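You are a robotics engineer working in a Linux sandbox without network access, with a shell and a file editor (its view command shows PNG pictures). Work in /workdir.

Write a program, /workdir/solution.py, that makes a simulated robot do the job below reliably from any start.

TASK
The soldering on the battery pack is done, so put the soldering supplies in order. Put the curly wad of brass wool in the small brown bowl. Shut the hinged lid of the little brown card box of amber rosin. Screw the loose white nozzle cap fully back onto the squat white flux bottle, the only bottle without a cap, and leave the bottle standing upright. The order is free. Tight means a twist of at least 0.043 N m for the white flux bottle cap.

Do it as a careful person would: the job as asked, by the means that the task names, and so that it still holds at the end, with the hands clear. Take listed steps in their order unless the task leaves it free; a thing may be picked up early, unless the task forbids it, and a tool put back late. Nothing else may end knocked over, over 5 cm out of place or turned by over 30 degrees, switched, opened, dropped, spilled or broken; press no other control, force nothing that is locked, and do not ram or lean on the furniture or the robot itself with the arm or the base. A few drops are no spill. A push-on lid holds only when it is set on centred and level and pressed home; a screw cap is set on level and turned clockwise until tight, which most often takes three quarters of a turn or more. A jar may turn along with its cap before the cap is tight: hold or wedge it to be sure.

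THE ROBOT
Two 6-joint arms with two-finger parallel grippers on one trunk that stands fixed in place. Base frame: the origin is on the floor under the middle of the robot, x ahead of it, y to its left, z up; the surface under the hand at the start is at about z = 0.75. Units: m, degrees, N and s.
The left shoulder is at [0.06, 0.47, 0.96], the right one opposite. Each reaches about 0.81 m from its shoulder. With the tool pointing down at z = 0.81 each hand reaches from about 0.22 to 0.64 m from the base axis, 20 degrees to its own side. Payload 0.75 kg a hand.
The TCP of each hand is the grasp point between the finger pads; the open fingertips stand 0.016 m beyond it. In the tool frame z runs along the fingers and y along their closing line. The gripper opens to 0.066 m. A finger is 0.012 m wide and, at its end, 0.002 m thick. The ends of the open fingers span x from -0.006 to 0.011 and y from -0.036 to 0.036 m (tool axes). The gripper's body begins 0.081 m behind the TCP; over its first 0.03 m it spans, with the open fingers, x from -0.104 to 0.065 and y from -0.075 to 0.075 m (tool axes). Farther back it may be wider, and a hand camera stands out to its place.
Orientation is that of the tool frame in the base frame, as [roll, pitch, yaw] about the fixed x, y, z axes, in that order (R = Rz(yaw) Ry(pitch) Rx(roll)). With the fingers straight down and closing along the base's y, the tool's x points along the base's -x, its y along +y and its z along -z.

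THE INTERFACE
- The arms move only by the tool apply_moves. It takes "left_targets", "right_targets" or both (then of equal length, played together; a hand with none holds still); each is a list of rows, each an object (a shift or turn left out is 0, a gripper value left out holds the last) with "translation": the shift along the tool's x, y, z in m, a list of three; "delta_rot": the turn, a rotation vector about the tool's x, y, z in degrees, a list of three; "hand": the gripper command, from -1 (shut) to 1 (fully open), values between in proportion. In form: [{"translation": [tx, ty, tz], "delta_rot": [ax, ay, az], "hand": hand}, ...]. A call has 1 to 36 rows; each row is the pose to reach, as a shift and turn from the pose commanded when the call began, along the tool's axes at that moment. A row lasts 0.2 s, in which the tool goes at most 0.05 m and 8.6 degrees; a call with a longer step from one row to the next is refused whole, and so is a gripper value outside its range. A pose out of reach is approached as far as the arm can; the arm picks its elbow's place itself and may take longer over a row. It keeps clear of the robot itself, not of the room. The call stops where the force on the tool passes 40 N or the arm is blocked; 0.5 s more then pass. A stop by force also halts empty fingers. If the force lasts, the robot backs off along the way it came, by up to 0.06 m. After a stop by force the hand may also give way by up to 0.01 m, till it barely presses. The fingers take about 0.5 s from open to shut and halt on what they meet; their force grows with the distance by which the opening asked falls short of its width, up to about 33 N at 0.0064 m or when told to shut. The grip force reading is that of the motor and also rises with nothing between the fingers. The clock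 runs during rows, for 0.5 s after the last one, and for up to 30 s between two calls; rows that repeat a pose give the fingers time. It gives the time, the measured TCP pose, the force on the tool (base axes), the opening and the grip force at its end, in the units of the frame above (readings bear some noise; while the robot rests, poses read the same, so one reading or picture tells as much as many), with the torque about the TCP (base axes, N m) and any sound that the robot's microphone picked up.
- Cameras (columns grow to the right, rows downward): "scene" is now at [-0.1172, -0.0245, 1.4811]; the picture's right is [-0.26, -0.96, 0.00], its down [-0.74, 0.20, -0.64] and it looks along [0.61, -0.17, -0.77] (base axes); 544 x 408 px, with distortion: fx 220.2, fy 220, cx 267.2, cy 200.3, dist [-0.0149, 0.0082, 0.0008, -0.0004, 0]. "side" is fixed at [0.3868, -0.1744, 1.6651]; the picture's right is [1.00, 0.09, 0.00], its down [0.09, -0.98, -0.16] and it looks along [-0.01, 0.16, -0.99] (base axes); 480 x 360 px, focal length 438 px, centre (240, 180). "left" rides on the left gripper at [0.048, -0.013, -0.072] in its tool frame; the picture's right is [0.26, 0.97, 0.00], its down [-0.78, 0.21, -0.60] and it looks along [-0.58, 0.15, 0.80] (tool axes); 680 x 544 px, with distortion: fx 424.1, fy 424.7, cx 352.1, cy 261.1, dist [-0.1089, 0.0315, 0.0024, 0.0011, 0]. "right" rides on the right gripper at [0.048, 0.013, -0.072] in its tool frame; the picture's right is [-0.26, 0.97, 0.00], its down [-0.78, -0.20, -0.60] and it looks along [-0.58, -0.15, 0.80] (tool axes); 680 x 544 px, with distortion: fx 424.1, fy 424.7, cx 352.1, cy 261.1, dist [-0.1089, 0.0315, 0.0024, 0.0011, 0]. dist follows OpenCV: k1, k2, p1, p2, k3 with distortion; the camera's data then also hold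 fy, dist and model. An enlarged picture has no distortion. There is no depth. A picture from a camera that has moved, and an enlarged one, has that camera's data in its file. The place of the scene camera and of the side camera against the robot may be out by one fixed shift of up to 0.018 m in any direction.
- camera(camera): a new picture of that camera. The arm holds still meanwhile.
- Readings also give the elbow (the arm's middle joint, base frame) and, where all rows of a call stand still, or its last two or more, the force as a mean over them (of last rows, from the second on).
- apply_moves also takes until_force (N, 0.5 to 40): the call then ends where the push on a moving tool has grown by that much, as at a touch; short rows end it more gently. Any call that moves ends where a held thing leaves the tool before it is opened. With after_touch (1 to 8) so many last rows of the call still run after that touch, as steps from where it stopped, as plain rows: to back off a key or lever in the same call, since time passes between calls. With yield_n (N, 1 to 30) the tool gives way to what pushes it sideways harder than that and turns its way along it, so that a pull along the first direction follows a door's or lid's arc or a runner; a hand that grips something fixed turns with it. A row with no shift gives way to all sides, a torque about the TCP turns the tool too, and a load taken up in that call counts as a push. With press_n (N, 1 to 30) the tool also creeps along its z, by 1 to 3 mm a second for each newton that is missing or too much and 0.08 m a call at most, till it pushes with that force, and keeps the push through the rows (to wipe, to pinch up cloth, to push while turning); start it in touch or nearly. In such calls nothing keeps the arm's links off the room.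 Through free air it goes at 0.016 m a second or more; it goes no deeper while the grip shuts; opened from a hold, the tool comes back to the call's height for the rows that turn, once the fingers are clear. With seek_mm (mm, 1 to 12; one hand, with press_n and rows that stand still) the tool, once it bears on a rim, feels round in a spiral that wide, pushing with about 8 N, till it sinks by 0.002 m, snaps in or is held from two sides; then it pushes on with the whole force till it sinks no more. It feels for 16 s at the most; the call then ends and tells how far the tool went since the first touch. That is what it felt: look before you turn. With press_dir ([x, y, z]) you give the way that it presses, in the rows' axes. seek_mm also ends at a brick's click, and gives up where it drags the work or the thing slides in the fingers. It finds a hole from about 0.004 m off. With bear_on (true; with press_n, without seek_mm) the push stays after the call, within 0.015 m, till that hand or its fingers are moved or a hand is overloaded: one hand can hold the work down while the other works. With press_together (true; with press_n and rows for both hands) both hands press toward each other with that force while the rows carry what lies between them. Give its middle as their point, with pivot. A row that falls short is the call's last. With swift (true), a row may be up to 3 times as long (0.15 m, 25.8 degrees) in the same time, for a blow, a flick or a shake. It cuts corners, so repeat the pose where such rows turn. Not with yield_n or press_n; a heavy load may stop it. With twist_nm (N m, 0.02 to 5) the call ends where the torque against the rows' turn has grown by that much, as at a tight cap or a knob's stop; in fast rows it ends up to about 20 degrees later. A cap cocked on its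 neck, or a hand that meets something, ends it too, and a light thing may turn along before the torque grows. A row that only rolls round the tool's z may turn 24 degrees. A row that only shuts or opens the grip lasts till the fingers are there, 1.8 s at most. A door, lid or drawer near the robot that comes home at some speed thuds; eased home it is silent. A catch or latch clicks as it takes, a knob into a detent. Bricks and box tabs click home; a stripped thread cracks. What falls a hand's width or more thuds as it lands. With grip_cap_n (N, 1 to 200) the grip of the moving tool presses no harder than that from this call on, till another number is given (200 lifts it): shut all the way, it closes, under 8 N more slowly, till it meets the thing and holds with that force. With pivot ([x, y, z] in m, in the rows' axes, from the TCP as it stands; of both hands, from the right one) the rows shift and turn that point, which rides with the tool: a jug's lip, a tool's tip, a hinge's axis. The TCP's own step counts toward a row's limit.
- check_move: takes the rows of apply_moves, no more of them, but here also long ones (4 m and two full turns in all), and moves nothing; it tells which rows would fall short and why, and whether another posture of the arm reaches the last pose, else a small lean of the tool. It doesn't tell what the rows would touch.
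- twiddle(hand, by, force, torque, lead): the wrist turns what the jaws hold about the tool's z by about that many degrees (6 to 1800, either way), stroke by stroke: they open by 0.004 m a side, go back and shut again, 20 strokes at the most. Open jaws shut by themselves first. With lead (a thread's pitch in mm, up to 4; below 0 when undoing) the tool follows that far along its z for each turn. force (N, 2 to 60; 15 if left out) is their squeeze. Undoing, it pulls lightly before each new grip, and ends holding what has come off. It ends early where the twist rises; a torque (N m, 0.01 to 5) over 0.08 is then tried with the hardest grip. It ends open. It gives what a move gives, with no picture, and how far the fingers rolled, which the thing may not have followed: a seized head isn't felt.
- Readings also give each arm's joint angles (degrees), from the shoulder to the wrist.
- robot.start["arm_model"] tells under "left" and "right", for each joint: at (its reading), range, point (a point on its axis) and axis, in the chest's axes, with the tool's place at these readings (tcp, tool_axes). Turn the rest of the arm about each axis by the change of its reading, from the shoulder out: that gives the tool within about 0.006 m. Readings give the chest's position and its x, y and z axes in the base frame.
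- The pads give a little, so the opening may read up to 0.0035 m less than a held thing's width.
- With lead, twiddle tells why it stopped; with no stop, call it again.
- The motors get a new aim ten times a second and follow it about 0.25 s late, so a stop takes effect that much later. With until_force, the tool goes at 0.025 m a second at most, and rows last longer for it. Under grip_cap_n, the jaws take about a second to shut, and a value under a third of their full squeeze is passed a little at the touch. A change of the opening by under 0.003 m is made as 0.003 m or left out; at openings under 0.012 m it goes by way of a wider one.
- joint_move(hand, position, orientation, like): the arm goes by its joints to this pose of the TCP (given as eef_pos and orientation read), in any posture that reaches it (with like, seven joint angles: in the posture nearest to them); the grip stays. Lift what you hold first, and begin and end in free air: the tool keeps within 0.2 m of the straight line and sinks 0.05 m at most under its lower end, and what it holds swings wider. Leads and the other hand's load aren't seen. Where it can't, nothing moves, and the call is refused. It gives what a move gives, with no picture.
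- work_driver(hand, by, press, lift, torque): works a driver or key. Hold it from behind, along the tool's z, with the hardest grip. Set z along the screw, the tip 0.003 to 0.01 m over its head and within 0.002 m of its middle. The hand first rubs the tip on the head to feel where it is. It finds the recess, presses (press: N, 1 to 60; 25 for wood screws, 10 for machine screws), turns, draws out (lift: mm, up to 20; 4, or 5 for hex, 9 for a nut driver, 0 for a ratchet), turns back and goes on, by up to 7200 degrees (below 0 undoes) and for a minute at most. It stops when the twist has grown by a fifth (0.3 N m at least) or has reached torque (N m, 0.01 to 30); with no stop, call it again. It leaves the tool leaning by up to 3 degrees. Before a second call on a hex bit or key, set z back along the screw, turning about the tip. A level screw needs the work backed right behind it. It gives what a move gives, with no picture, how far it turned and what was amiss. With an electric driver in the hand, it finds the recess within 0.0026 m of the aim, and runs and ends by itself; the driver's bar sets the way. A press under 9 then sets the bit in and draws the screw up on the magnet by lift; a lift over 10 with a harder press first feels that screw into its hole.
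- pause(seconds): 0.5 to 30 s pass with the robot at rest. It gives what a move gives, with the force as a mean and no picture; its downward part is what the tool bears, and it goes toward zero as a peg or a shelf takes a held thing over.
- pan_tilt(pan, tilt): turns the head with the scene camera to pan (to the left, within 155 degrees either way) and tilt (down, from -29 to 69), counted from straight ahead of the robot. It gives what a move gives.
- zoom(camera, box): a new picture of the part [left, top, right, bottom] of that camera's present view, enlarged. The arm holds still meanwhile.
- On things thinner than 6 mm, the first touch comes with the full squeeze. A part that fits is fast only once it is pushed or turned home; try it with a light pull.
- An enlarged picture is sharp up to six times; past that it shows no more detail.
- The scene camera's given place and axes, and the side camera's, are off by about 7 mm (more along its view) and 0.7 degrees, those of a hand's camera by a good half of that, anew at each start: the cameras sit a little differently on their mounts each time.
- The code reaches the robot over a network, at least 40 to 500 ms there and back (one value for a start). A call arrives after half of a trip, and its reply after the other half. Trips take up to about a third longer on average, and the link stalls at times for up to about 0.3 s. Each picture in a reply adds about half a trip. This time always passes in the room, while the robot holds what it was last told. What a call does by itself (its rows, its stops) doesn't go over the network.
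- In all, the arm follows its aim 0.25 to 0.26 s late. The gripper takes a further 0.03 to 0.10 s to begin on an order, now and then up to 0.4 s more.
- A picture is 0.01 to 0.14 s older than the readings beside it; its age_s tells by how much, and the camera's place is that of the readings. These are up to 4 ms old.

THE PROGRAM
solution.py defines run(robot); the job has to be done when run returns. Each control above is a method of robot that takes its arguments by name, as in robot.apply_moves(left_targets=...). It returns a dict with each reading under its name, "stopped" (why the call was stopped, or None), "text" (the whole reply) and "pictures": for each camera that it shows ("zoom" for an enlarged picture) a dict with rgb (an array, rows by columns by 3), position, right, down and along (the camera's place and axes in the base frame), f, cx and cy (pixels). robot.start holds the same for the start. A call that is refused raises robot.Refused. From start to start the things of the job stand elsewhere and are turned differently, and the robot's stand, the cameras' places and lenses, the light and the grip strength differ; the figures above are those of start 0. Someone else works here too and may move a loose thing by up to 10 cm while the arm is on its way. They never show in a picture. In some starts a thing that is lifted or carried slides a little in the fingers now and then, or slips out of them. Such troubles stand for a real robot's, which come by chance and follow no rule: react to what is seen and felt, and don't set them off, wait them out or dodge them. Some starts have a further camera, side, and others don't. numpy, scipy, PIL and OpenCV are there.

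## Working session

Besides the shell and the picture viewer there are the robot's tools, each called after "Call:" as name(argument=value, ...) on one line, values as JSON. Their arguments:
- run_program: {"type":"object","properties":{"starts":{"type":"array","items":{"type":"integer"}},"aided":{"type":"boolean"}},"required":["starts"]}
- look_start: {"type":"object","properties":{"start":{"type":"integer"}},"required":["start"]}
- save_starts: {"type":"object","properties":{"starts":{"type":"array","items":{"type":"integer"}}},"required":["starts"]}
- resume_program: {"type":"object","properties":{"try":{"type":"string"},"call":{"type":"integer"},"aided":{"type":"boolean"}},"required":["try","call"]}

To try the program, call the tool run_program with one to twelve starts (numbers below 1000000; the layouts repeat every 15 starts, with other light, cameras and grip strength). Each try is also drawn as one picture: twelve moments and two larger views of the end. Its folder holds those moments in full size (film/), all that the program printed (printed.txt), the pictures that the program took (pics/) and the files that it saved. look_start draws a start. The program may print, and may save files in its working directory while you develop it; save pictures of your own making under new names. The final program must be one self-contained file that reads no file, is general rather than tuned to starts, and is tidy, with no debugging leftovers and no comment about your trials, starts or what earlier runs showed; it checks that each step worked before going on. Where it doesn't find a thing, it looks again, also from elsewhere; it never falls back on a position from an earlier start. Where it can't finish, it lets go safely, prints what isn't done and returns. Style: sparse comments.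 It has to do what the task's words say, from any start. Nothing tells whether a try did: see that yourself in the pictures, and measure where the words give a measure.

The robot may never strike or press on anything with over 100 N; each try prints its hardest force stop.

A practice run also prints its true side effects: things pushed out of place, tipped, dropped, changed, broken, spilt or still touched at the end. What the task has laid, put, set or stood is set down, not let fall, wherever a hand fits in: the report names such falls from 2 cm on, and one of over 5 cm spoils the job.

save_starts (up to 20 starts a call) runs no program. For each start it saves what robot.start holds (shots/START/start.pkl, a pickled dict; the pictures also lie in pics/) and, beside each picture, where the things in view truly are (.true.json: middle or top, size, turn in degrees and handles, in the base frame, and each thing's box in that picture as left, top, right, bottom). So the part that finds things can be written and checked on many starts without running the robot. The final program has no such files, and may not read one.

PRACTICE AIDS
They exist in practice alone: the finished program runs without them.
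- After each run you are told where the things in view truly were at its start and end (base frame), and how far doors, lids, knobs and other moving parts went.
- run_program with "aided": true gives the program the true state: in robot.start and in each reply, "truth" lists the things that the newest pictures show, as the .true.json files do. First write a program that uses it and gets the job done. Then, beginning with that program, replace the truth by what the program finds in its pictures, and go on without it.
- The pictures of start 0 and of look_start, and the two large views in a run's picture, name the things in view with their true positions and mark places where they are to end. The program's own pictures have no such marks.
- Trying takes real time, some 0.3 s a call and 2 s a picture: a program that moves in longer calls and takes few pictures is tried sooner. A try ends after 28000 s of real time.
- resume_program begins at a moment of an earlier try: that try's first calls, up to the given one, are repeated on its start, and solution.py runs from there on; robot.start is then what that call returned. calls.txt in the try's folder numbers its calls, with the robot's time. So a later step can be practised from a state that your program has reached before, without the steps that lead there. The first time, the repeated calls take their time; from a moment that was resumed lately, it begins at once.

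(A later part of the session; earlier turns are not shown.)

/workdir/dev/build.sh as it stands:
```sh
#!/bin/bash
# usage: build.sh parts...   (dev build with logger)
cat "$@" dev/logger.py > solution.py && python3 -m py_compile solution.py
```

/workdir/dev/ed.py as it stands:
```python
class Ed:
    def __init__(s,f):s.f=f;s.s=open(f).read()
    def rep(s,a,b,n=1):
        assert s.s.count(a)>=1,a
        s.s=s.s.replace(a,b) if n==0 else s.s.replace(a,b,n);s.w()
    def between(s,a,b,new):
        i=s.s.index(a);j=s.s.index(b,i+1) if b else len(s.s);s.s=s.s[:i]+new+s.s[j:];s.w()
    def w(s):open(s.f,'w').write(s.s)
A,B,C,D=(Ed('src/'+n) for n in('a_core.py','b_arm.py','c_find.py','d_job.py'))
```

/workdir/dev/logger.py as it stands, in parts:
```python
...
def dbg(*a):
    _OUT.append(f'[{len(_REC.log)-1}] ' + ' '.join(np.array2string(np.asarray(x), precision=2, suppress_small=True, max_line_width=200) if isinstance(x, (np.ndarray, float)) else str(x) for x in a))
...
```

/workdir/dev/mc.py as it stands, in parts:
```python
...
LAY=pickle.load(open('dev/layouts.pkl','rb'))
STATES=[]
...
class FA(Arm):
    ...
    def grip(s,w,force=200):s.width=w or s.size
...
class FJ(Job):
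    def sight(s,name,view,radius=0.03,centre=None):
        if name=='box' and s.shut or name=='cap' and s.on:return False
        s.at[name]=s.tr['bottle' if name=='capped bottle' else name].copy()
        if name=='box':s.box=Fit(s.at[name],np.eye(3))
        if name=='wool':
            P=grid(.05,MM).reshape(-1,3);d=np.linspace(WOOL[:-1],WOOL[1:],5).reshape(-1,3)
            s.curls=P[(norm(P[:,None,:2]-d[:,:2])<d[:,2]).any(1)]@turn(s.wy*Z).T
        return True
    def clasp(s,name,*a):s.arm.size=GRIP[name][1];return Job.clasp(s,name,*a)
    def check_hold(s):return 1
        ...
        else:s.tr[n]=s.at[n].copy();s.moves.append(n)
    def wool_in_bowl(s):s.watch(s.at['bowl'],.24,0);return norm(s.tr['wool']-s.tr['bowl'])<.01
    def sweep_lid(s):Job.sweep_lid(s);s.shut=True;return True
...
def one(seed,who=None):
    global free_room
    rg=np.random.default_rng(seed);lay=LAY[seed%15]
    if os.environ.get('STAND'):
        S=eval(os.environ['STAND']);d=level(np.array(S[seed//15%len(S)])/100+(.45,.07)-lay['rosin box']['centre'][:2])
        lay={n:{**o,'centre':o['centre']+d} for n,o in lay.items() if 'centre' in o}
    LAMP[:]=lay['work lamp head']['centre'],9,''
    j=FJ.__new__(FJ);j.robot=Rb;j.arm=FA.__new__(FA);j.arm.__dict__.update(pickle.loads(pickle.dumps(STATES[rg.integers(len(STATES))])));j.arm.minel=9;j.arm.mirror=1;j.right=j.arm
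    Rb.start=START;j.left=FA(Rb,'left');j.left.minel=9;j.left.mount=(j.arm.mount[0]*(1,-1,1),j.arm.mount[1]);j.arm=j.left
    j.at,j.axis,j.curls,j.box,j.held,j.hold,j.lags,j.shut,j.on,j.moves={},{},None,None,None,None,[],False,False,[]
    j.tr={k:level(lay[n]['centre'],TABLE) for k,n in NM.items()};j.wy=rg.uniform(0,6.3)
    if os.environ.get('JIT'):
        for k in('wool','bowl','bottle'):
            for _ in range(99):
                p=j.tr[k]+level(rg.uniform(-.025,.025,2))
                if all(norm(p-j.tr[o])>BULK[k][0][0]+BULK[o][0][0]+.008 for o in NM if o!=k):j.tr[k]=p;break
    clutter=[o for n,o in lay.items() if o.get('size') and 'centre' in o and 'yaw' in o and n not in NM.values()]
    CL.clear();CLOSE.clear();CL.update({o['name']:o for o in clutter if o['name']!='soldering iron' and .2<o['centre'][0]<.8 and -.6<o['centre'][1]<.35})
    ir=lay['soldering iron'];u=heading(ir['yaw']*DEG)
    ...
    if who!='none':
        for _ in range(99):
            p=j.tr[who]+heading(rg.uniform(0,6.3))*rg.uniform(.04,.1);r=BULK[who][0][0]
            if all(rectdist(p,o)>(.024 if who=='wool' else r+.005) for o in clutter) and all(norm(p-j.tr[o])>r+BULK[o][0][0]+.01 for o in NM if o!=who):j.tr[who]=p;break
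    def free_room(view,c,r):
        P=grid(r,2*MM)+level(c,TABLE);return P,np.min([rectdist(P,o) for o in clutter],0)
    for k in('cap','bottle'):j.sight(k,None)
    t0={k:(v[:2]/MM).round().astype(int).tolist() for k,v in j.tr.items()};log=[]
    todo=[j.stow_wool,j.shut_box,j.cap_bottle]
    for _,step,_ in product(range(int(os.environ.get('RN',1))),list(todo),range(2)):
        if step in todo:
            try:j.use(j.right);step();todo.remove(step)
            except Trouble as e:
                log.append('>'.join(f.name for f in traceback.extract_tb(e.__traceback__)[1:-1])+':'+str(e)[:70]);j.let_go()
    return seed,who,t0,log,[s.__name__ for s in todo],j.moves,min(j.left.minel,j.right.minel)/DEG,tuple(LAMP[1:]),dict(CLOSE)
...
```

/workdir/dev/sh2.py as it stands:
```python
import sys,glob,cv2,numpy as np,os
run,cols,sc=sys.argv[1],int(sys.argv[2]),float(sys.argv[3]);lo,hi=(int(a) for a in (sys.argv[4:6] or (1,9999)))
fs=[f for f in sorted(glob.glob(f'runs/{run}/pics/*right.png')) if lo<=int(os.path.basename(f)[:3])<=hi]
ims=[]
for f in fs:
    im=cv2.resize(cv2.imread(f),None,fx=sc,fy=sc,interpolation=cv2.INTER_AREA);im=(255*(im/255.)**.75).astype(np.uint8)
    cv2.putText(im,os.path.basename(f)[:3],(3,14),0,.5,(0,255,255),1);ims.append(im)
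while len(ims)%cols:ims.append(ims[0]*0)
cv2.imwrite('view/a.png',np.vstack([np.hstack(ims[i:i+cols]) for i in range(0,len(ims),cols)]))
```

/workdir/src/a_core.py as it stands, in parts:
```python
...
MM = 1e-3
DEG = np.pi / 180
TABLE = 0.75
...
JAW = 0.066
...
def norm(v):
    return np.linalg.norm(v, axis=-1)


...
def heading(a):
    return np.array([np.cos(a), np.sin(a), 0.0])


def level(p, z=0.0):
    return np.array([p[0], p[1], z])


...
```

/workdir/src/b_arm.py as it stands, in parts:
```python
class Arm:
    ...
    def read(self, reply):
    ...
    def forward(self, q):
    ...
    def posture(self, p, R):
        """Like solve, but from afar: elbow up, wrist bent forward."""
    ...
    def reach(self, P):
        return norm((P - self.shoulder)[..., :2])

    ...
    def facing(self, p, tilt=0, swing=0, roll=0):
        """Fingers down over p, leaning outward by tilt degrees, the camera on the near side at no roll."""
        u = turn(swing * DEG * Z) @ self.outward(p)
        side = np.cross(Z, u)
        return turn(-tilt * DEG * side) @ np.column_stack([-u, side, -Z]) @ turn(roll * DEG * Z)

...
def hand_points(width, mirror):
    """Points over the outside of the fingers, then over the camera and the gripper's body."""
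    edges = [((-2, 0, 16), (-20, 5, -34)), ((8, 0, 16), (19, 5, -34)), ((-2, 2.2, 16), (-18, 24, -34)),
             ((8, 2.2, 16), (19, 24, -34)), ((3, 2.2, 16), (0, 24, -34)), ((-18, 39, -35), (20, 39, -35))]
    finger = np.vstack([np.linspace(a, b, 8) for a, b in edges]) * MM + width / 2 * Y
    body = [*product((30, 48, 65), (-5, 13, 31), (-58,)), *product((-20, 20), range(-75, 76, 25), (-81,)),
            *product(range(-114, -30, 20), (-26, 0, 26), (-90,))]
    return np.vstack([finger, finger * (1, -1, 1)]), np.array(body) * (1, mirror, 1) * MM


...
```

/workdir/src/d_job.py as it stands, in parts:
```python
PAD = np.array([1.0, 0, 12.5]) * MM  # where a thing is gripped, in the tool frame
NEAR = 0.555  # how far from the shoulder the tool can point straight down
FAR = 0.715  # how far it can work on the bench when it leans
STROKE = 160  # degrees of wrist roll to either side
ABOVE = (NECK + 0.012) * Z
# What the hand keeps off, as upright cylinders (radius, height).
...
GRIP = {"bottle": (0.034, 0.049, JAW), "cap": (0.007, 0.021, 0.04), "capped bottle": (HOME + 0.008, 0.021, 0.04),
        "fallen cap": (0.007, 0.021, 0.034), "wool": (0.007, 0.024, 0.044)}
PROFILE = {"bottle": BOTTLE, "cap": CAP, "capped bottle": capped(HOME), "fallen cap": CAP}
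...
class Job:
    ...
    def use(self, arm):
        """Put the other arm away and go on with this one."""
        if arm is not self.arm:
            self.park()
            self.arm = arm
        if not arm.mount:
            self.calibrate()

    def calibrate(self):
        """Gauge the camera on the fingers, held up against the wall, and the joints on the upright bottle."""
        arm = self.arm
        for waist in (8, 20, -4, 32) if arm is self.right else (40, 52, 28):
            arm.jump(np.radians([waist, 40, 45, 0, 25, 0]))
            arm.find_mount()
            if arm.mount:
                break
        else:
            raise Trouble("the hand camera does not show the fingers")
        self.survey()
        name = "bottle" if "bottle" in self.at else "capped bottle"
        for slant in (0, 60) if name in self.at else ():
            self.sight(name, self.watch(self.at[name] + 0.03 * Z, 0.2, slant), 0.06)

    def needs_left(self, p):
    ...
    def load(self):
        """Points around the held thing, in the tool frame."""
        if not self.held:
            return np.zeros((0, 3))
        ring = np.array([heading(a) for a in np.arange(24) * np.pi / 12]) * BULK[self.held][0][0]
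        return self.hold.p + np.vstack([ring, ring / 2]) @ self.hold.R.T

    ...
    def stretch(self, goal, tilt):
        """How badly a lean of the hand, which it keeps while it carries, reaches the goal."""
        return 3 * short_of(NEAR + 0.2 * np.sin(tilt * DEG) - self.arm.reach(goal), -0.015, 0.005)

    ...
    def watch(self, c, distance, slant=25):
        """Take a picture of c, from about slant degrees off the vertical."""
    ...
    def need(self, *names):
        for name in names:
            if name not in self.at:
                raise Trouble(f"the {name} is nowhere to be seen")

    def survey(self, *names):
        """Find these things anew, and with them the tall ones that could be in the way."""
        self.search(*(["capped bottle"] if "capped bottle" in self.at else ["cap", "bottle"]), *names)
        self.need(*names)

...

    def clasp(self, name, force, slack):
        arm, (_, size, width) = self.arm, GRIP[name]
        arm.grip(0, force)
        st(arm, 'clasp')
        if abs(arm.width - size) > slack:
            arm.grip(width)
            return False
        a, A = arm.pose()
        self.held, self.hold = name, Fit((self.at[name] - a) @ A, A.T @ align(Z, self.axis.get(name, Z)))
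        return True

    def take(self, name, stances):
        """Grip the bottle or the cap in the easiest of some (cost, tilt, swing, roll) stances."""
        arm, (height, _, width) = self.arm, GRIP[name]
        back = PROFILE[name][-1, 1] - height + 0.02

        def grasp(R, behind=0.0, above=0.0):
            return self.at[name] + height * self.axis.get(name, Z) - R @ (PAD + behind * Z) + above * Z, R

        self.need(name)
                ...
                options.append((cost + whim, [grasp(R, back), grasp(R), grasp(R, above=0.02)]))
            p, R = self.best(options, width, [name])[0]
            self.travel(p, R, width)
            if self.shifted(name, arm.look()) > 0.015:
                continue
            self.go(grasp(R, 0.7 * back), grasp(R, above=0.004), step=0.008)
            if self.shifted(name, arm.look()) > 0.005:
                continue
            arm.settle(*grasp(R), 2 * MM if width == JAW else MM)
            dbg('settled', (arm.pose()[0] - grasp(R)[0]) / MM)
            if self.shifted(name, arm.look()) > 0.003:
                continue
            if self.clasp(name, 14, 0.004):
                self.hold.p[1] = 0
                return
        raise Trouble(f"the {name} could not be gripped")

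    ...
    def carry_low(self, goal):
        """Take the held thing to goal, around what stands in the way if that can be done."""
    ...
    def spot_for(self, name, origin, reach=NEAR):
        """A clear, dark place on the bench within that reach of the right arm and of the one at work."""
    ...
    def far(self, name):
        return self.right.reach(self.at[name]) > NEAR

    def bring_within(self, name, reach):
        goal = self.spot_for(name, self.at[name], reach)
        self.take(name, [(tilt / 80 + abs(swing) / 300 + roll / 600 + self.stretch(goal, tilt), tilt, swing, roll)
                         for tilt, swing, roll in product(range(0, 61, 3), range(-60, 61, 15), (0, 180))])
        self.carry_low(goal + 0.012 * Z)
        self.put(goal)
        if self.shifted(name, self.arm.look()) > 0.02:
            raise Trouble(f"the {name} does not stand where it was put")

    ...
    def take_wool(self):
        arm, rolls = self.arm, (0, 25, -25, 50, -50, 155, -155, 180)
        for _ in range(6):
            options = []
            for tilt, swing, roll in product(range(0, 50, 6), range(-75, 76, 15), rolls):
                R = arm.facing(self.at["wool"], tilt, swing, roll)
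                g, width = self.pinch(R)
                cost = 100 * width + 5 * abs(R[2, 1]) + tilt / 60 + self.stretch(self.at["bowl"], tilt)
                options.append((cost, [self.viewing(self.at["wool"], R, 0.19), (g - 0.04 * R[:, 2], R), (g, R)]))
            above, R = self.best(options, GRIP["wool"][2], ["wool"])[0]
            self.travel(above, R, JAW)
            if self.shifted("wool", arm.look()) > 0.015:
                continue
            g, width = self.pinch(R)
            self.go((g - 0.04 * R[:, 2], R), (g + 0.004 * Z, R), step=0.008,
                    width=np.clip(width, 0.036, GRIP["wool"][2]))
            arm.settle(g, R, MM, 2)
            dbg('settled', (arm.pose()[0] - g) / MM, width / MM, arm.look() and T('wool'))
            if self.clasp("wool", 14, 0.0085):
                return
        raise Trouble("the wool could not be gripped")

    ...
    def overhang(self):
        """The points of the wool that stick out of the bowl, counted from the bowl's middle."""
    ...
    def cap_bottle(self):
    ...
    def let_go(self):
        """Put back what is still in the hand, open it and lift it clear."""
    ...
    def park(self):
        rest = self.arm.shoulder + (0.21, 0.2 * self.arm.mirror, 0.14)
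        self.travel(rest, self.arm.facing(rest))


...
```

View /workdir/runs/044_start254/film.png

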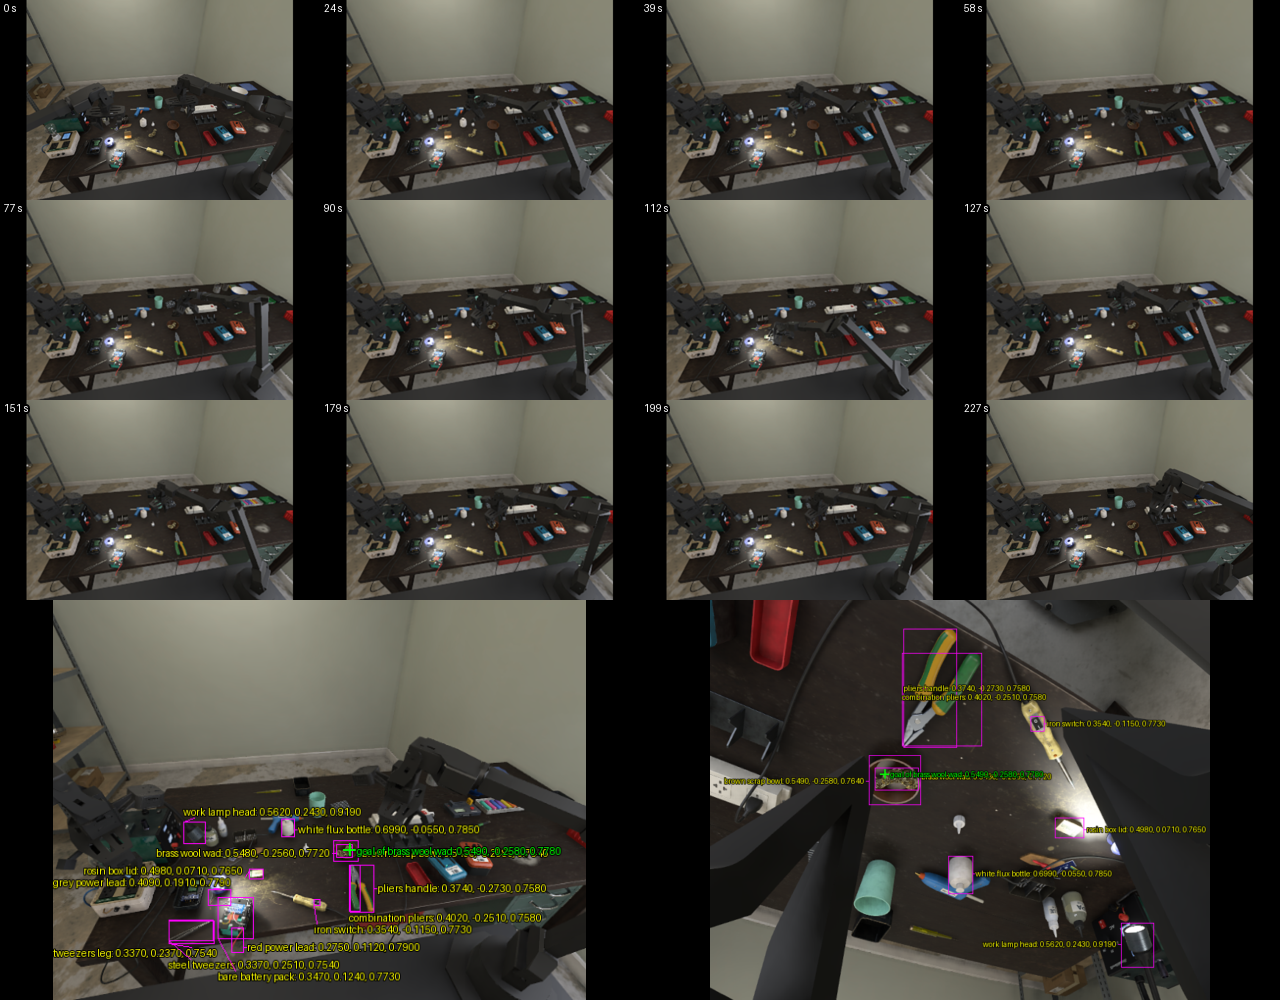

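```bash
cd /workdir && python3 - <<'E'
s=open('dev/mc.py').read()
s=s.replace("def wool_in_bowl(s):s.watch(s.at['bowl'],.24,0);return norm(s.tr['wool']-s.tr['bowl'])<.01","def overhang(s):s.watch(s.at['bowl'],.24,0);return []")
s=s.replace("j.tr={k:level","j.tucks=0;j.tr={k:level")
open('dev/mc.py','w').write(s)
E
cat > /tmp/k1.py <<'E'
__name__='x'
exec(open('dev/mc.py').read())
np.set_printoptions(precision=3,suppress=True,linewidth=200)
a=FA(Rb,'right');print(a.points,a.limits/DEG,a.shoulder)
for q2 in (0,20,30,40,45,50):
    p,R,_=a.forward(np.radians([0,60,q2,0,0,0]));print(q2,norm(p-.2*R[:,2]-a.shoulder),norm(p-a.shoulder))
print(np.array([s['offset'][:6]/DEG for s in STATES]).round(1))
for rho in (.735,.762,.78):
  for h in (.034,.064):
    for tilt in (50,60,65,70,75,80):
        c=level(a.shoulder,TABLE)+rho*heading(33*DEG)
        out=[]
        for swing in (0,15,30):
            R=a.facing(c,tilt,swing,0);p=c+h*Z-R@PAD
            try:q=(a.posture(p,R)/DEG).round().astype(int)[1:]
            except Trouble:q=None
            out.append(q)
        body=hand_points(JAW,1)[1]@R.T+p
        print(rho,h,tilt,'clear %.0f'%((body[:,2].min()-TABLE)/MM),*out)
E
python3 /tmp/k1.py; nproc
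```

```text
2Traceback (most recent call last):
  File "/tmp/k1.py", line 4, in <module>
    a=FA(Rb,'right');print(a.points,a.limits/DEG,a.shoulder)
  File "src/b_arm.py", line 13, in __init__
    start = robot.start
            ^^^^^^^^^^^
AttributeError: type object 'Rb' has no attribute 'start'
```

```bash
cd /workdir && sed -i "s/^a=FA/Rb.start=START;a=FA/" /tmp/k1.py && python3 /tmp/k1.py
```

```text
[[ 0.06  -0.47   0.912]
 [ 0.06  -0.47   0.96 ]
 [ 0.135 -0.336  1.225]
 [ 0.231 -0.165  1.259]
 [ 0.279 -0.079  1.276]
 [ 0.279 -0.08   1.171]] [[-175.  175.]
 [-104.   70.]
 [   2.  178.]
 [-175.  175.]
 [-105.  126.]
 [-175.  175.]] [ 0.06 -0.47  0.96]
0 0.6028064827662527 0.8020586710182956
20 0.6039799007943358 0.8035412231004135
30 0.5976657566035266 0.7956388913275048
40 0.5868034717342874 0.7820515684654213
45 0.5796912813800194 0.7731624648196108
50 0.5714757407041827 0.7629023975516075
[[ 0.1  0.2 -0.3 -0.2  1.1  0.5]
 [-2.6 -0.1 -0.1  5.6  0.4  3.8]
 [-0.2  0.3 -0.1  0.2  0.6  3.5]
 [ 0.6  0.4 -0.3 -1.3  1.5 -2.4]
 [ 1.5  0.3 -0.  -3.   0.8 -2.2]
 [-1.8 -0.3  0.5  4.1 -0.8  4.3]
 [ 0.7 -0.1  0.6 -1.5 -0.2  0.2]
 [-0.8  0.1  0.1  1.8  1.1 -0.8]
 [-2.  -0.3  0.5  4.4  0.5 -0.8]
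 [ 0.2  0.1 -0.2 -0.6  0.8  4.8]
 [ 0.2 -0.3  0.7 -0.5 -0.4 -3.4]
 [ 1.5  0.6 -0.6 -3.2  1.9 -1.5]
 [ 0.2  0.4 -0.4 -0.4  1.4  1.1]
 [ 1.4  1.3 -2.1 -2.9  1.8 -1.2]
 [ 0.1  0.7 -0.8 -0.2  2.7 -0.1]
 [ 0.1  0.2 -0.3 -0.1  1.  -0.2]
 [-2.5 -0.2  0.1  5.4  0.2  3.9]
 [-0.3  0.  -0.   0.6  0.1  0.9]
 [ 0.6  0.5 -0.6 -1.4  1.6 -2.2]
 [ 1.3  0.4 -0.4 -3.   1.2 -2.6]
 [-1.9 -0.2  0.4  4.1 -0.8  4.5]
 [ 0.8  0.   0.4 -1.7 -0.2  0.5]
 [-0.7  0.1  0.1  1.6  1.2 -0.2]
 [-2.   0.  -0.3  4.4  0.6 -1. ]]
0.735 0.034 50 clear 30 [64 48  0 17  0] [ 66  44  36  26 -45] [ 76  25  42  44 -59]
0.735 0.034 60 clear 14 [  63   58  180    1 -180] [ 65  54  81  17 -90] [ 71  40  67  36 -85]
0.735 0.034 65 clear 6 [ 63  61 180   9 180] [  65   57  106   19 -116] [ 72  43  80  36 -98]
0.735 0.034 70 clear -2 [ 64  63 180  17 180] [  66   59  124   23 -133] [  72   45   92   37 -109]
0.735 0.034 75 clear -10 [ 66  64 180  24 180] [  67   60  135   29 -144] [  74   45  102   40 -118]
0.735 0.034 80 clear -17 [ 68  64 180  31 180] [  69   59  142   34 -151] [  76   45  110   43 -125]
0.735 0.064 50 clear 60 [61 49  0 20  0] [ 63  45  33  28 -42] [ 72  27  41  46 -58]
0.735 0.064 60 clear 44 [59 60  0  2  0] [ 61  56  73  18 -83] [ 68  42  65  37 -82]
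0.735 0.064 65 clear 36 [ 59  63 180   7 180] [  61   59  100   18 -109] [ 67  45  78  36 -95]
0.735 0.064 70 clear 28 [ 60  65 180  15 180] [  62   61  120   22 -129] [  68   48   90   37 -106]
0.735 0.064 75 clear 20 [ 61  66 180  22 180] [  63   62  132   27 -141] [  69   49  100   40 -116]
0.735 0.064 80 clear 13 [ 63  66 180  29 180] [  65   62  140   33 -149] [  71   49  109   43 -123]
0.762 0.034 50 clear 30 [75 26  0 29  0] None None
0.762 0.034 60 clear 14 [70 43  0  7  0] [ 73  37  56  21 -64] None
0.762 0.034 65 clear 6 [  69   47  180    2 -180] [ 72  42  82  18 -90] None
0.762 0.034 70 clear -2 [ 70  50 180  10 180] [  73   44  106   20 -114] None
0.762 0.034 75 clear -10 [ 71  51 180  17 180] [  74   45  123   24 -131] [ 88  15  83  39 -93]
0.762 0.034 80 clear -17 [ 73  51 180  24 180] [  76   45  133   28 -141] None
0.762 0.064 50 clear 60 [72 27  0 31  0] None None
0.762 0.064 60 clear 44 [66 45  0  9  0] [ 69  39  52  22 -60] None
0.762 0.064 65 clear 36 [65 49  1  0 -1] [ 68  44  77  19 -85] [ 84  12  58  42 -69]
0.762 0.064 70 clear 28 [ 66  52 180   8 180] [  68   47  102   19 -110] [ 79  24  74  38 -86]
0.762 0.064 75 clear 20 [ 67  54 180  16 180] [  69   49  120   23 -128] [ 80  27  86  38 -98]
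0.762 0.064 80 clear 13 [ 68  54 180  23 180] [  71   49  132   28 -139] [  81   27   96   40 -107]
0.78 0.034 50 clear 30 None None None
0.78 0.034 60 clear 14 [78 26  0 16  0] None None
0.78 0.034 65 clear 6 [76 34  0  5  0] [ 81  23  57  22 -63] None
0.78 0.034 70 clear -2 [  76   38  180    3 -180] [ 80  29  83  19 -90] None
0.78 0.034 75 clear -10 [ 77  40 180  11 180] [  81   31  106   20 -112] None
0.78 0.034 80 clear -17 [ 78  40 180  18 180] [  82   31  121   24 -127] None
0.78 0.064 50 clear 60 None None None
0.78 0.064 60 clear 44 [73 30  0 17  0] None None
0.78 0.064 65 clear 36 [71 37  0  7  0] [ 76  28  56  22 -63] None
0.78 0.064 70 clear 28 [  71   41  180    2 -180] [ 75  34  82  19 -88] None
0.78 0.064 75 clear 20 [ 72  43 180  10 180] [  75   36  105   20 -111] None
0.78 0.064 80 clear 13 [ 73  44 180  17 180] [  77   37  121   24 -127] None
```

```bash
cd /workdir && python3 - <<'E'
exec(open('dev/ed.py').read())
D.rep('''FAR = 0.715  # how far it can work on the bench when it leans
''','''FAR = 0.715  # how far it can work on the bench when it leans
REMOTE = 0.728  # beyond this it gets at a bottle only by the neck
''')
D.rep('''"wool": (0.007, 0.024, 0.044)}''','''"wool": (0.007, 0.024, 0.044), "neck": (0.064, 0.016, 0.05)}''')
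D.rep('''    def clasp(self, name, force, slack):
        arm, (_, size, width) = self.arm, GRIP[name]
        arm.grip(0, force)
''','''    def clasp(self, name, slack, part=None):
        arm, (_, size, width) = self.arm, GRIP[part or name]
        arm.grip(0, 14)
''')
D.rep('''    def take(self, name, stances):''','''    def take(self, name, stances, part=None):''')
D.rep('''self.arm, GRIP[name]
        back''','''self.arm, GRIP[part or name]
        back''')
D.rep('2 * MM if width == JAW else MM','2 * MM if name == "bottle" else MM')
D.rep('self.clasp(name, 14, 0.004)','self.clasp(name, 0.004, part)')
D.rep('self.clasp("wool", 14, 0.0085)','self.clasp("wool", 0.0085)')
D.between('    def bring_within','        self.carry_low(goal + 0.012','''    def remote(self, name):
        return name == "bottle" and self.arm.reach(self.at[name]) > REMOTE

    def bring_within(self, name, reach):
        goal = self.spot_for(name, self.at[name], reach)
        if self.remote(name):
            part, stances = "neck", product(range(45, 76, 3), range(-20, 21, 2), (0, 180))
        else:
            part, stances = None, product(range(0, 61, 3), range(-60, 61, 15), (0, 180))
        self.take(name, [(tilt / 80 + abs(swing) / 300 + roll / 600 + self.stretch(goal, tilt), tilt, swing, roll)
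                         for tilt, swing, roll in stances], part)
''')
D.rep('''            self.survey()
            self.need(name)
        if self.far(name):''','''            self.survey()
            self.need(name)
        if self.remote(name):
            self.bring_within(name, FAR)
        if self.far(name):''')
B.rep('(-5, 13, 31), (-58,))','(-5, 13, 31), (-58, -85))')
E
sed -i "s/def clasp(s,name,\*a):s.arm.size=GRIP\[name\]\[1\]/def clasp(s,name,*a):s.arm.size=GRIP[a[1] if a[1:] and a[1] else name][1]/" dev/mc.py
python3 - <<'E'
s=open('/workdir/dev/mc.py').read()
s=s.replace("    def free_room(view,c,r):","""    if os.environ.get('OUT'):j.tr['bottle']=level(j.tr['box']+(rg.uniform(.175,.202),rg.uniform(-.13,-.12),0),TABLE);who='bottle'
    def free_room(view,c,r):""")
s=s.replace("lay=LAY[seed%15]","lay=LAY[eval(os.environ['LAYS'])[seed%len(eval(os.environ['LAYS']))] if 'LAYS' in os.environ else seed%15]")
s=s.replace("    todo=[j.stow_wool,j.shut_box,j.cap_bottle]","""    todo=[j.stow_wool,j.shut_box,j.cap_bottle]
    if os.environ.get('OUT'):todo=todo[2:];j.tr['wool']=j.tr['bowl']+.011*Z;[j.sight(k,None) for k in('bowl','wool','box')]""")
open('/workdir/dev/mc.py','w').write(s)
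E
python3 -c "
import pickle
for i,l in enumerate(pickle.load(open('/workdir/dev/layouts.pkl','rb'))):print(i,l['rosin box']['centre'][:2],l['white flux bottle']['centre'][:2],l['white flux bottle cap']['centre'][:2])" 2>&1 | head -20
```

```text
Traceback (most recent call last):
  File "<string>", line 3, in <module>
    for i,l in enumerate(pickle.load(open('/workdir/dev/layouts.pkl','rb'))):print(i,l['rosin box']['centre'][:2],l['white flux bottle']['centre'][:2],l['white flux bottle cap']['centre'][:2])
                                                                                     ~^^^^^^^^^^^^^
TypeError: 'int' object is not subscriptable
```

```bash
cd /workdir && python3 -c "
import pickle
for i,l in pickle.load(open('/workdir/dev/layouts.pkl','rb')).items():print(i,l['rosin box']['centre'][:2],l['white flux bottle']['centre'][:2],l['white flux bottle cap']['centre'][:2])"; time OUT=1 WHO=none python3 dev/mc.py 0 30 2>&1 | cut -c1-250
```

```text
0 [0.45, 0.07] [0.567, -0.031] [0.54, -0.115]
1 [0.45, 0.07] [0.555, -0.043] [0.54, -0.115]
2 [0.45, 0.02] [0.516, -0.092] [0.54, -0.165]
3 [0.45, 0.07] [0.557, -0.043] [0.54, -0.115]
4 [0.45, 0.07] [0.543, -0.048] [0.54, -0.115]
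5 [0.45, 0.07] [0.527, -0.054] [0.54, -0.115]
6 [0.5, 0.07] [0.603, -0.054] [0.59, -0.115]
7 [0.45, 0.07] [0.542, -0.06] [0.54, -0.115]
8 [0.45, 0.07] [0.524, -0.025] [0.54, -0.115]
9 [0.5, 0.07] [0.576, -0.028] [0.59, -0.115]
10 [0.45, 0.12] [0.567, 0.015] [0.54, -0.065]
11 [0.5, 0.07] [0.574, -0.044] [0.59, -0.115]
12 [0.45, 0.02] [0.512, -0.072] [0.54, -0.165]
13 [0.45, 0.07] [0.567, -0.058] [0.54, -0.115]
14 [0.5, 0.07] [0.603, -0.043] [0.59, -0.115]
0 bottle [626, -60] {('glue gun', 'finger', 'take'): 4}
1 bottle [629, -51] {('glue gun', 'finger', 'take'): 4}
2 bottle [647, -109] {('glue gun', 'finger', 'take'): 4}
3 bottle [647, -54] {('glue gun', 'finger', 'take'): 4, ('glue gun', 'finger', 'carry_low'): 7}
4 bottle [651, -59] {('glue gun', 'finger', 'take'): 4, ('glue gun', 'finger', 'carry_low'): 7}
5 bottle [639, -57] {('glue gun', 'finger', 'take'): 4, ('glue gun', 'finger', 'carry_low'): 7}
7 bottle [646, -58] {('glue gun', 'finger', 'take'): 4, ('glue gun', 'finger', 'carry_low'): 7}
8 bottle [634, -52] {('glue gun', 'finger', 'take'): 4, ('glue gun', 'finger', 'carry_low'): 7}
9 bottle [691, -52] {('combination pliers', 'finger', 'seat_cap>take'): 5}
12 bottle [630, -108] {('glue gun', 'finger', 'take'): 5}
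13 bottle [647, -57] {('glue gun', 'finger', 'take'): 4, ('glue gun', 'finger', 'carry_low'): 7}
15 bottle [634, -60] {('glue gun', 'finger', 'take'): 4}
16 bottle [628, -57] {('glue gun', 'finger', 'take'): 4}
17 bottle [640, -106] {('glue gun', 'finger', 'take'): 5}
18 bottle [633, -59] {('glue gun', 'finger', 'take'): 4}
19 bottle [632, -59] {('glue gun', 'finger', 'take'): 4}
20 bottle [628, -55] {('glue gun', 'finger', 'take'): 4}
22 bottle [627, -53] {('glue gun', 'finger', 'take'): 4}
23 bottle [628, -59] {('glue gun', 'finger', 'take'): 4}
24 bottle [691, -55] {('combination pliers', 'finger', 'seat_cap>take'): 5}
26 bottle [677, -53] {('combination pliers', 'finger', 'seat_cap>take'): 5}
27 bottle [628, -107] {('glue gun', 'finger', 'take'): 5}
28 bottle [646, -60] {('glue gun', 'finger', 'take'): 4, ('glue gun', 'finger', 'carry_low'): 7}
[(0.216, 'rightbring_near>bring_within>carry_low>go'), (0.217, 'rightbring_near>bring_within>carry_low>go'), (0.218, 'rightbring_near>bring_within>carry_low>go'), (0.219, 'rightbring_near>bring_within>carry_low>go')]
30 troubled 0 failed 0 moves 2.3333333333333335 elbow [50.31 51.06 54.53]
real	1m2.858s
user	2m1.883s
sys	0m0.230s
```

Call:
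save_starts(starts=[254])

```text
shots/254: start.pkl, pics/000_scene.true.json, pics/000_right.true.json, pics/000_left.true.json, pics/000_side.true.json
```

```bash
cd /workdir && cat dev/logger.py; tail -4 runs/044_start254/calls.txt | cut -c1-200
```

```text
import pickle as _pickle
class _Rec:
    def __init__(s, robot):
        s._r = robot; s.start = robot.start; s.Refused = robot.Refused; s.log = []; s.truth = {}
        s._note('start', {}, robot.start)
    def _note(s, n, kw, rep):
        for t in rep.get('truth', []): s.truth[t['name']] = t
        s.log.append((n, kw, rep))
    def __getattr__(s, n):
        def f(**kw):
            try: rep = getattr(s._r, n)(**kw)
            except s.Refused as e:
                s.log.append((n, kw, {'refused': str(e)})); raise
            s._note(n, kw, rep); return rep
        return f
_run = run
_OUT = []
def dbg(*a):
    _OUT.append(f'[{len(_REC.log)-1}] ' + ' '.join(np.array2string(np.asarray(x), precision=2, suppress_small=True, max_line_width=200) if isinstance(x, (np.ndarray, float)) else str(x) for x in a))
_VIEWS = {}
_look = Arm.look
def _look2(self):
    v = _look(self); _VIEWS[len(_REC.log)-1] = (v.p.copy(), v.R.copy(), self.width, self.pose(), self.mount); return v
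Arm.look = _look2
_place = Arm.place
def _place2(self, v):
    _place(self, v); _VIEWS[len(_REC.log)-1] = (v.p.copy(), v.R.copy(), self.width, self.pose(), self.mount)
Arm.place = _place2
def run(robot):
    global _REC
    _REC = _Rec(robot)
    try: _run(_REC)
    except Exception:
        import traceback; print(traceback.format_exc()[-700:])
    finally:
        _pickle.dump(_VIEWS, open('views.pkl', 'wb')); _pickle.dump(_REC.log, open('log.pkl', 'wb')); open('dbg.txt', 'w').write('\n'.join(_OUT)+'\n')
162 223.6 s apply_moves
163 224.4 s apply_moves
164 225.2 s apply_moves
165 227.4 s apply_moves
```

```bash
cd /workdir && cat > dev/mkf7.py <<'E'
import pickle,sys,json,numpy as np
s=pickle.load(open(f'shots/{sys.argv[1]}/start.pkl','rb'))
s={k:v for k,v in s.items() if k not in('pictures','text','truth')}
open('dev/f7.py','w').write('''

def run(robot):
    robot.start = %r
    job = Job(robot)
    now = robot.pause(seconds=0.5)
    for arm in (job.left, job.right):
        arm.read(now); arm.aim = arm.q.copy()
    job.arm = job.right
    job.use(job.right)
    job.survey("bowl")
    for _ in range(3):
        dbg('STEP cap_bottle')
        try:
            job.cap_bottle(); break
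        except (Trouble, robot.Refused) as trouble:
            print('TROUBLE', trouble); dbg('TROUBLE', trouble); job.let_go()
    job.park()
''' % json.loads(json.dumps(s,default=lambda a:np.asarray(a).tolist())))
E
python3 dev/mkf7.py 254 && dev/build.sh src/*.py dev/x_common.py dev/f7.py
```

```text
(no output)
```

Call:
resume_program(try="044_start254", call=165, aided=true)

```text
start 254: the program ran to its end; ended at 681 s after 225 calls; force stops 0; side effects: none; picture: runs/046_start254/film.png
truly, at the start (base frame, m): brass wool wad middle [0.51, -0.103, 0.758], turned 13.0 degrees; brown scrap bowl middle [0.549, -0.26, 0.764], turned -4.0 degrees; rosin box lid middle [0.519, 0.07, 0.779], turned to 110.0 degrees (shut 0.0, open 140.0); white flux bottle middle [0.603, -0.043, 0.785], turned 107.0 degrees; red balance wire middle [0.331, 0.131, 0.798]; white balance wire middle [0.322, 0.115, 0.797]; yellow balance wire middle [0.328, 0.14, 0.795]; red power lead middle [0.275, 0.112, 0.79]; bare battery pack middle [0.347, 0.124, 0.773], turned -106.0 degrees; combination pliers middle [0.402, -0.251, 0.758], turned -90.0 degrees; pliers handle middle [0.374, -0.273, 0.758], turned to 0.0 degrees (shut 0.0, open 32.0); iron switch middle [0.354, -0.115, 0.773], turned to -12.0 degrees (shut -12.0, open 12.0); grey power lead middle [0.409, 0.191, 0.779]; work lamp head middle [0.562, 0.243, 0.919], turned to -0.0 degrees (shut -35.0, open 35.0); solder wire middle [0.463, 0.192, 0.78]; soldering iron middle [0.378, -0.067, 0.76], turned -118.0 degrees
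truly, at the end (base frame, m): brass wool wad middle [0.548, -0.256, 0.772], turned -1.0 degrees; brown scrap bowl middle [0.549, -0.258, 0.764], turned -4.0 degrees; rosin box lid middle [0.498, 0.071, 0.765], turned to -0.0 degrees (shut 0.0, open 140.0); white flux bottle middle [0.699, -0.055, 0.785], turned 109.0 degrees; yellow balance wire middle [0.328, 0.14, 0.795]; red balance wire middle [0.331, 0.131, 0.798]; work lamp head middle [0.562, 0.243, 0.919], turned to -0.0 degrees (shut -35.0, open 35.0); white balance wire middle [0.322, 0.115, 0.797]; red power lead middle [0.275, 0.112, 0.79]; pliers handle middle [0.374, -0.273, 0.758], turned to 0.0 degrees (shut 0.0, open 32.0); tweezers leg middle [0.337, 0.237, 0.754], turned to -0.0 degrees (shut 0.0, open 5.0); steel tweezers middle [0.337, 0.251, 0.754], turned -69.0 degrees; combination pliers middle [0.402, -0.251, 0.758], turned -90.0 degrees; grey power lead middle [0.409, 0.191, 0.779]; bare battery pack middle [0.347, 0.124, 0.773], turned -106.0 degrees; iron switch middle [0.354, -0.115, 0.773], turned to -12.0 degrees (shut -12.0, open 12.0)
truly, parts that move: rosin box lid turns from 0 (shut) to 140 (open) degrees: 110 at the start, -0 to 110 on the way, -0 at the end; pliers handle turns from 0 (shut) to 32 (open) degrees: 0 at the start, 0 to 0 on the way, 0 at the end; iron switch turns from -12 (shut) to 12 (open) degrees: -12 at the start, -12 to -12 on the way, -12 at the end; work lamp head turns from -35 (shut) to 35 (open) degrees: -0 at the start, -0 to -0 on the way, -0 at the end; tweezers leg turns from 0 (shut) to 5 (open) degrees: -0 at the start, -0 to -0 on the way, -0 at the end; glue gun trigger turns from 0 (shut) to 20 (open) degrees: -0 at the start, -0 to -0 on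 the way, -0 at the end
TROUBLE the bottle could not be gripped
TROUBLE the bottle could not be gripped
TROUBLE the bottle could not be gripped
```

```bash
cd /workdir && sed -n 1,50p runs/046_start254/dbg.txt | cut -c1-170; ls runs/046_start254/pics | grep right.png | tr '\n' ' ' | sed 's/_right.png//g'
```

```text
[8] mount right 0.99 [-0.89 -2.35  1.1 ] [-0.1   0.22  0.28]
[8] best 0.14 [44.26 22.62 77.82  0.04 79.59  4.13]
[12] body 1. 1. 759.47
[12] sight cap 0.22 [ 583.14 -110.61  750.  ] [ 83.14 -10.61] [[0.59, -0.115, 0.768], -90.0, 0]
[12] body 0.93 1. 748.71
[12] sight bottle 0.22 [694.61 -47.93 750.  ] [194.61  52.07] [[0.699, -0.055, 0.785], 108.0, 0]
[12] best 1.4 [ 21.86  42.86  56.17  45.72  40.8  104.62]
[16] body 1. 1. 747.95
[16] sight bottle 0.06 [695.45 -53.23 750.  ] [ 0.84 -5.29] [[0.699, -0.055, 0.785], 108.0, 0]
[16] best 0.14 [34.75 49.45 62.72 -1.54 29.61  2.94]
[20] body 0.93 1. 748.08
[20] sight bottle 0.06 [692.81 -54.88 750.  ] [-2.64 -1.65] [[0.699, -0.055, 0.785], 108.0, 0]
[20] best 0.21 [38.14 35.8  55.5   0.15 86.5   3.76]
[23] body 1. 1. 750.7
[23] sight cap 0.22 [ 582.83 -112.58  750.  ] [-0.31 -1.98] [[0.59, -0.115, 0.768], -90.0, 0]
[23] body 1. 1. 750.42
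[23] sight bottle 0.22 [691.03 -51.62 750.  ] [107.89  58.99] [[0.699, -0.055, 0.785], 108.0, 0]
[23] bowl 0.79 [ 0.54 -0.26  0.78]
[23] sight bowl 0.22 [ 542.14 -255.61  750.  ] [ -41. -145.] [[0.549, -0.258, 0.764], -4.0, 0]
[23] STEP cap_bottle
[23] best 0.18 [38.01 35.47 56.12  0.18 86.07  3.75]
[26] body 1. 1. 751.3
[26] sight cap 0.22 [ 582.04 -113.28  750.  ] [-0.8 -0.7] [[0.59, -0.115, 0.768], -90.0, 0]
[26] body 1. 1. 750.17
[26] sight bottle 0.22 [690.46 -51.95 750.  ] [107.62  60.63] [[0.699, -0.055, 0.785], 108.0, 0]
[26] best 0.31 [18.71 24.45 89.7  61.97 33.76 82.46]
[30] spot [ 659.64 -159.9   750.  ] 61.95
[30] best 3.36 [  39.16   59.63   62.12 -117.18   18.54  126.24]
[34] body 0.95 0.59 746.81
[34] sight bottle 0.03 [692.73 -56.3  750.  ] [ 2.27 -4.35] [[0.699, -0.055, 0.785], 108.0, 0]
[36] sight bottle 0.03 False False [[0.699, -0.055, 0.785], 108.0, 0]
[36] sight bottle 0.13 False False [[0.699, -0.055, 0.785], 108.0, 0]
[36] best 0.31 [20.54 39.99 62.81 48.98 38.3  99.53]
[40] body 1. 1. 751.84
[40] sight bottle 0.22 [691.43 -54.02 750.  ] [-1.3   2.28] [[0.699, -0.055, 0.785], 108.0, 0]
[40] best 3.33 [  39.88   60.7    62.46 -120.74   22.7   130.82]
[44] sight bottle 0.03 False False [[0.699, -0.055, 0.785], 108.0, 0]
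[44] sight bottle 0.13 False False [[0.699, -0.055, 0.785], 108.0, 0]
[44] best 0.31 [20.72 39.95 62.68 49.   38.46 99.9 ]
[48] body 1. 1. 750.72
[48] sight bottle 0.22 [692.25 -54.45 750.  ] [ 0.82 -0.43] [[0.699, -0.055, 0.785], 108.0, 0]
[48] best 3.41 [  39.81   60.74   62.29 -120.44   22.64  130.61]
[52] sight bottle 0.03 False False [[0.699, -0.055, 0.785], 108.0, 0]
[52] sight bottle 0.13 False False [[0.699, -0.055, 0.785], 108.0, 0]
[52] best 0.31 [ 20.67  40.03  62.48  48.95  38.55 100.1 ]
[56] body 1. 1. 750.43
[56] sight bottle 0.22 [692.23 -55.23 750.  ] [-0.02 -0.78] [[0.699, -0.055, 0.785], 108.0, 0]
[56] best 3.37 [  38.84   59.35   62.61 -116.49   18.11  125.71]
[60] body 0.95 0.59 749.06
[60] sight bottle 0.03 [693.42 -55.06 750.  ] [1.19 0.17] [[0.699, -0.055, 0.785], 108.0, 0]
199 203 207 212 216 220 223 227 232 234 239 243 248 252 257 261 263 268 272 277 281 283 288 296 301 305 307 312 316 320 325 329 333 338 342 344 348 353 355 357 361 369 374 378 382 387 391 395 397 401 406 410 414 416 418 423 427 431 
```

```bash
cd /workdir && python3 dev/sh2.py 046_start254 2 0.8 228 250; grep -v "best\|0.22" runs/046_start254/dbg.txt | sed -n 30,120p | grep -v False | cut -c1-170
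```

```text
[74] body 1. 1. 750.19
[78] body 0.8 0.57 749.3
[78] sight bottle 0.03 [694.29 -52.97 750.  ] [1.54 2.05] [[0.699, -0.055, 0.785], 108.0, 0]
[84] body 1. 1. 750.09
[84] TROUBLE the bottle could not be gripped
[85] letgo p [ 645.03 -142.34  962.75] q5 100.72 lead [ 0.   -2.04 -0.39  0.17  0.07  0.13] F [14.2, 4.8, -1.5] Mz 0.15 w 0.0655 0. 
[88] STEP cap_bottle
[92] body 1. 1. 750.67
[92] body 1. 1. 749.12
[96] spot [ 660.52 -161.22  750.  ] 58.92
[100] body 0.86 0.59 750.02
[100] sight bottle 0.03 [698.12 -54.23 750.  ] [ 5.59 -1.52] [[0.699, -0.055, 0.785], 108.0, 0]
[106] body 1. 1. 749.72
[114] body 1. 1. 750.14
[122] body 1. 1. 750.4
[130] body 1. 1. 750.39
[134] body 0.9 0.6 751.09
[134] sight bottle 0.03 [699.46 -53.93 750.  ] [ 3.88 -2.64] [[0.699, -0.055, 0.785], 108.0, 0]
[140] body 1. 1. 749.5
[144] body 0.97 0.62 751.01
[144] sight bottle 0.03 [699.84 -53.85 750.  ] [ 2.95 -4.14] [[0.699, -0.055, 0.785], 108.0, 0]
[146] body 0.88 0.57 749.3
[146] sight bottle 0.03 [699.01 -54.35 750.  ] [-0.84 -0.5 ] [[0.699, -0.055, 0.785], 108.0, 0]
[147] settled [0.95 0.47 0.5 ]
[152] body 1. 1. 750.18
[152] TROUBLE the bottle could not be gripped
[153] letgo p [ 648.12 -143.37  959.35] q5 101.27 lead [ 0.01 -2.2  -0.56  0.05 -0.16  0.28] F [6.0, 2.4, -3.3] Mz 0.11 w 0.0655 0.1 
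[156] STEP cap_bottle
[160] body 1. 1. 750.34
[160] body 1. 1. 749.55
[164] spot [ 661.76 -163.59  750.  ] 58.92
[172] body 1. 1. 751.21
[180] body 1. 1. 750.71
[184] body 0.92 0.59 750.44
[184] sight bottle 0.03 [700.7  -54.46 750.  ] [ 3.38 -3.42] [[0.699, -0.055, 0.785], 109.0, 0]
[190] body 1. 1. 749.15
[198] body 1. 1. 750.3
[202] body 0.77 0.62 751.42
[202] sight bottle 0.13 [702.3  -53.74 750.  ] [ 4.44 -3.64] [[0.699, -0.055, 0.785], 109.0, 0]
[204] body 0.88 0.58 749.67
[204] sight bottle 0.03 [700.88 -54.93 750.  ] [-1.42 -1.19] [[0.699, -0.055, 0.785], 109.0, 0]
[205] settled [ 0.17  0.46 -1.14]
[210] body 1. 1. 749.56
[218] body 1. 1. 750.29
[218] TROUBLE the bottle could not be gripped
[219] letgo p [ 649.52 -137.9   965.55] q5 102.84 lead [-0.09 -1.91  0.02  0.88 -0.23 -0.64] F [3.4, 2.2, -1.4] Mz 0.02 w 0.0655 0. 
```

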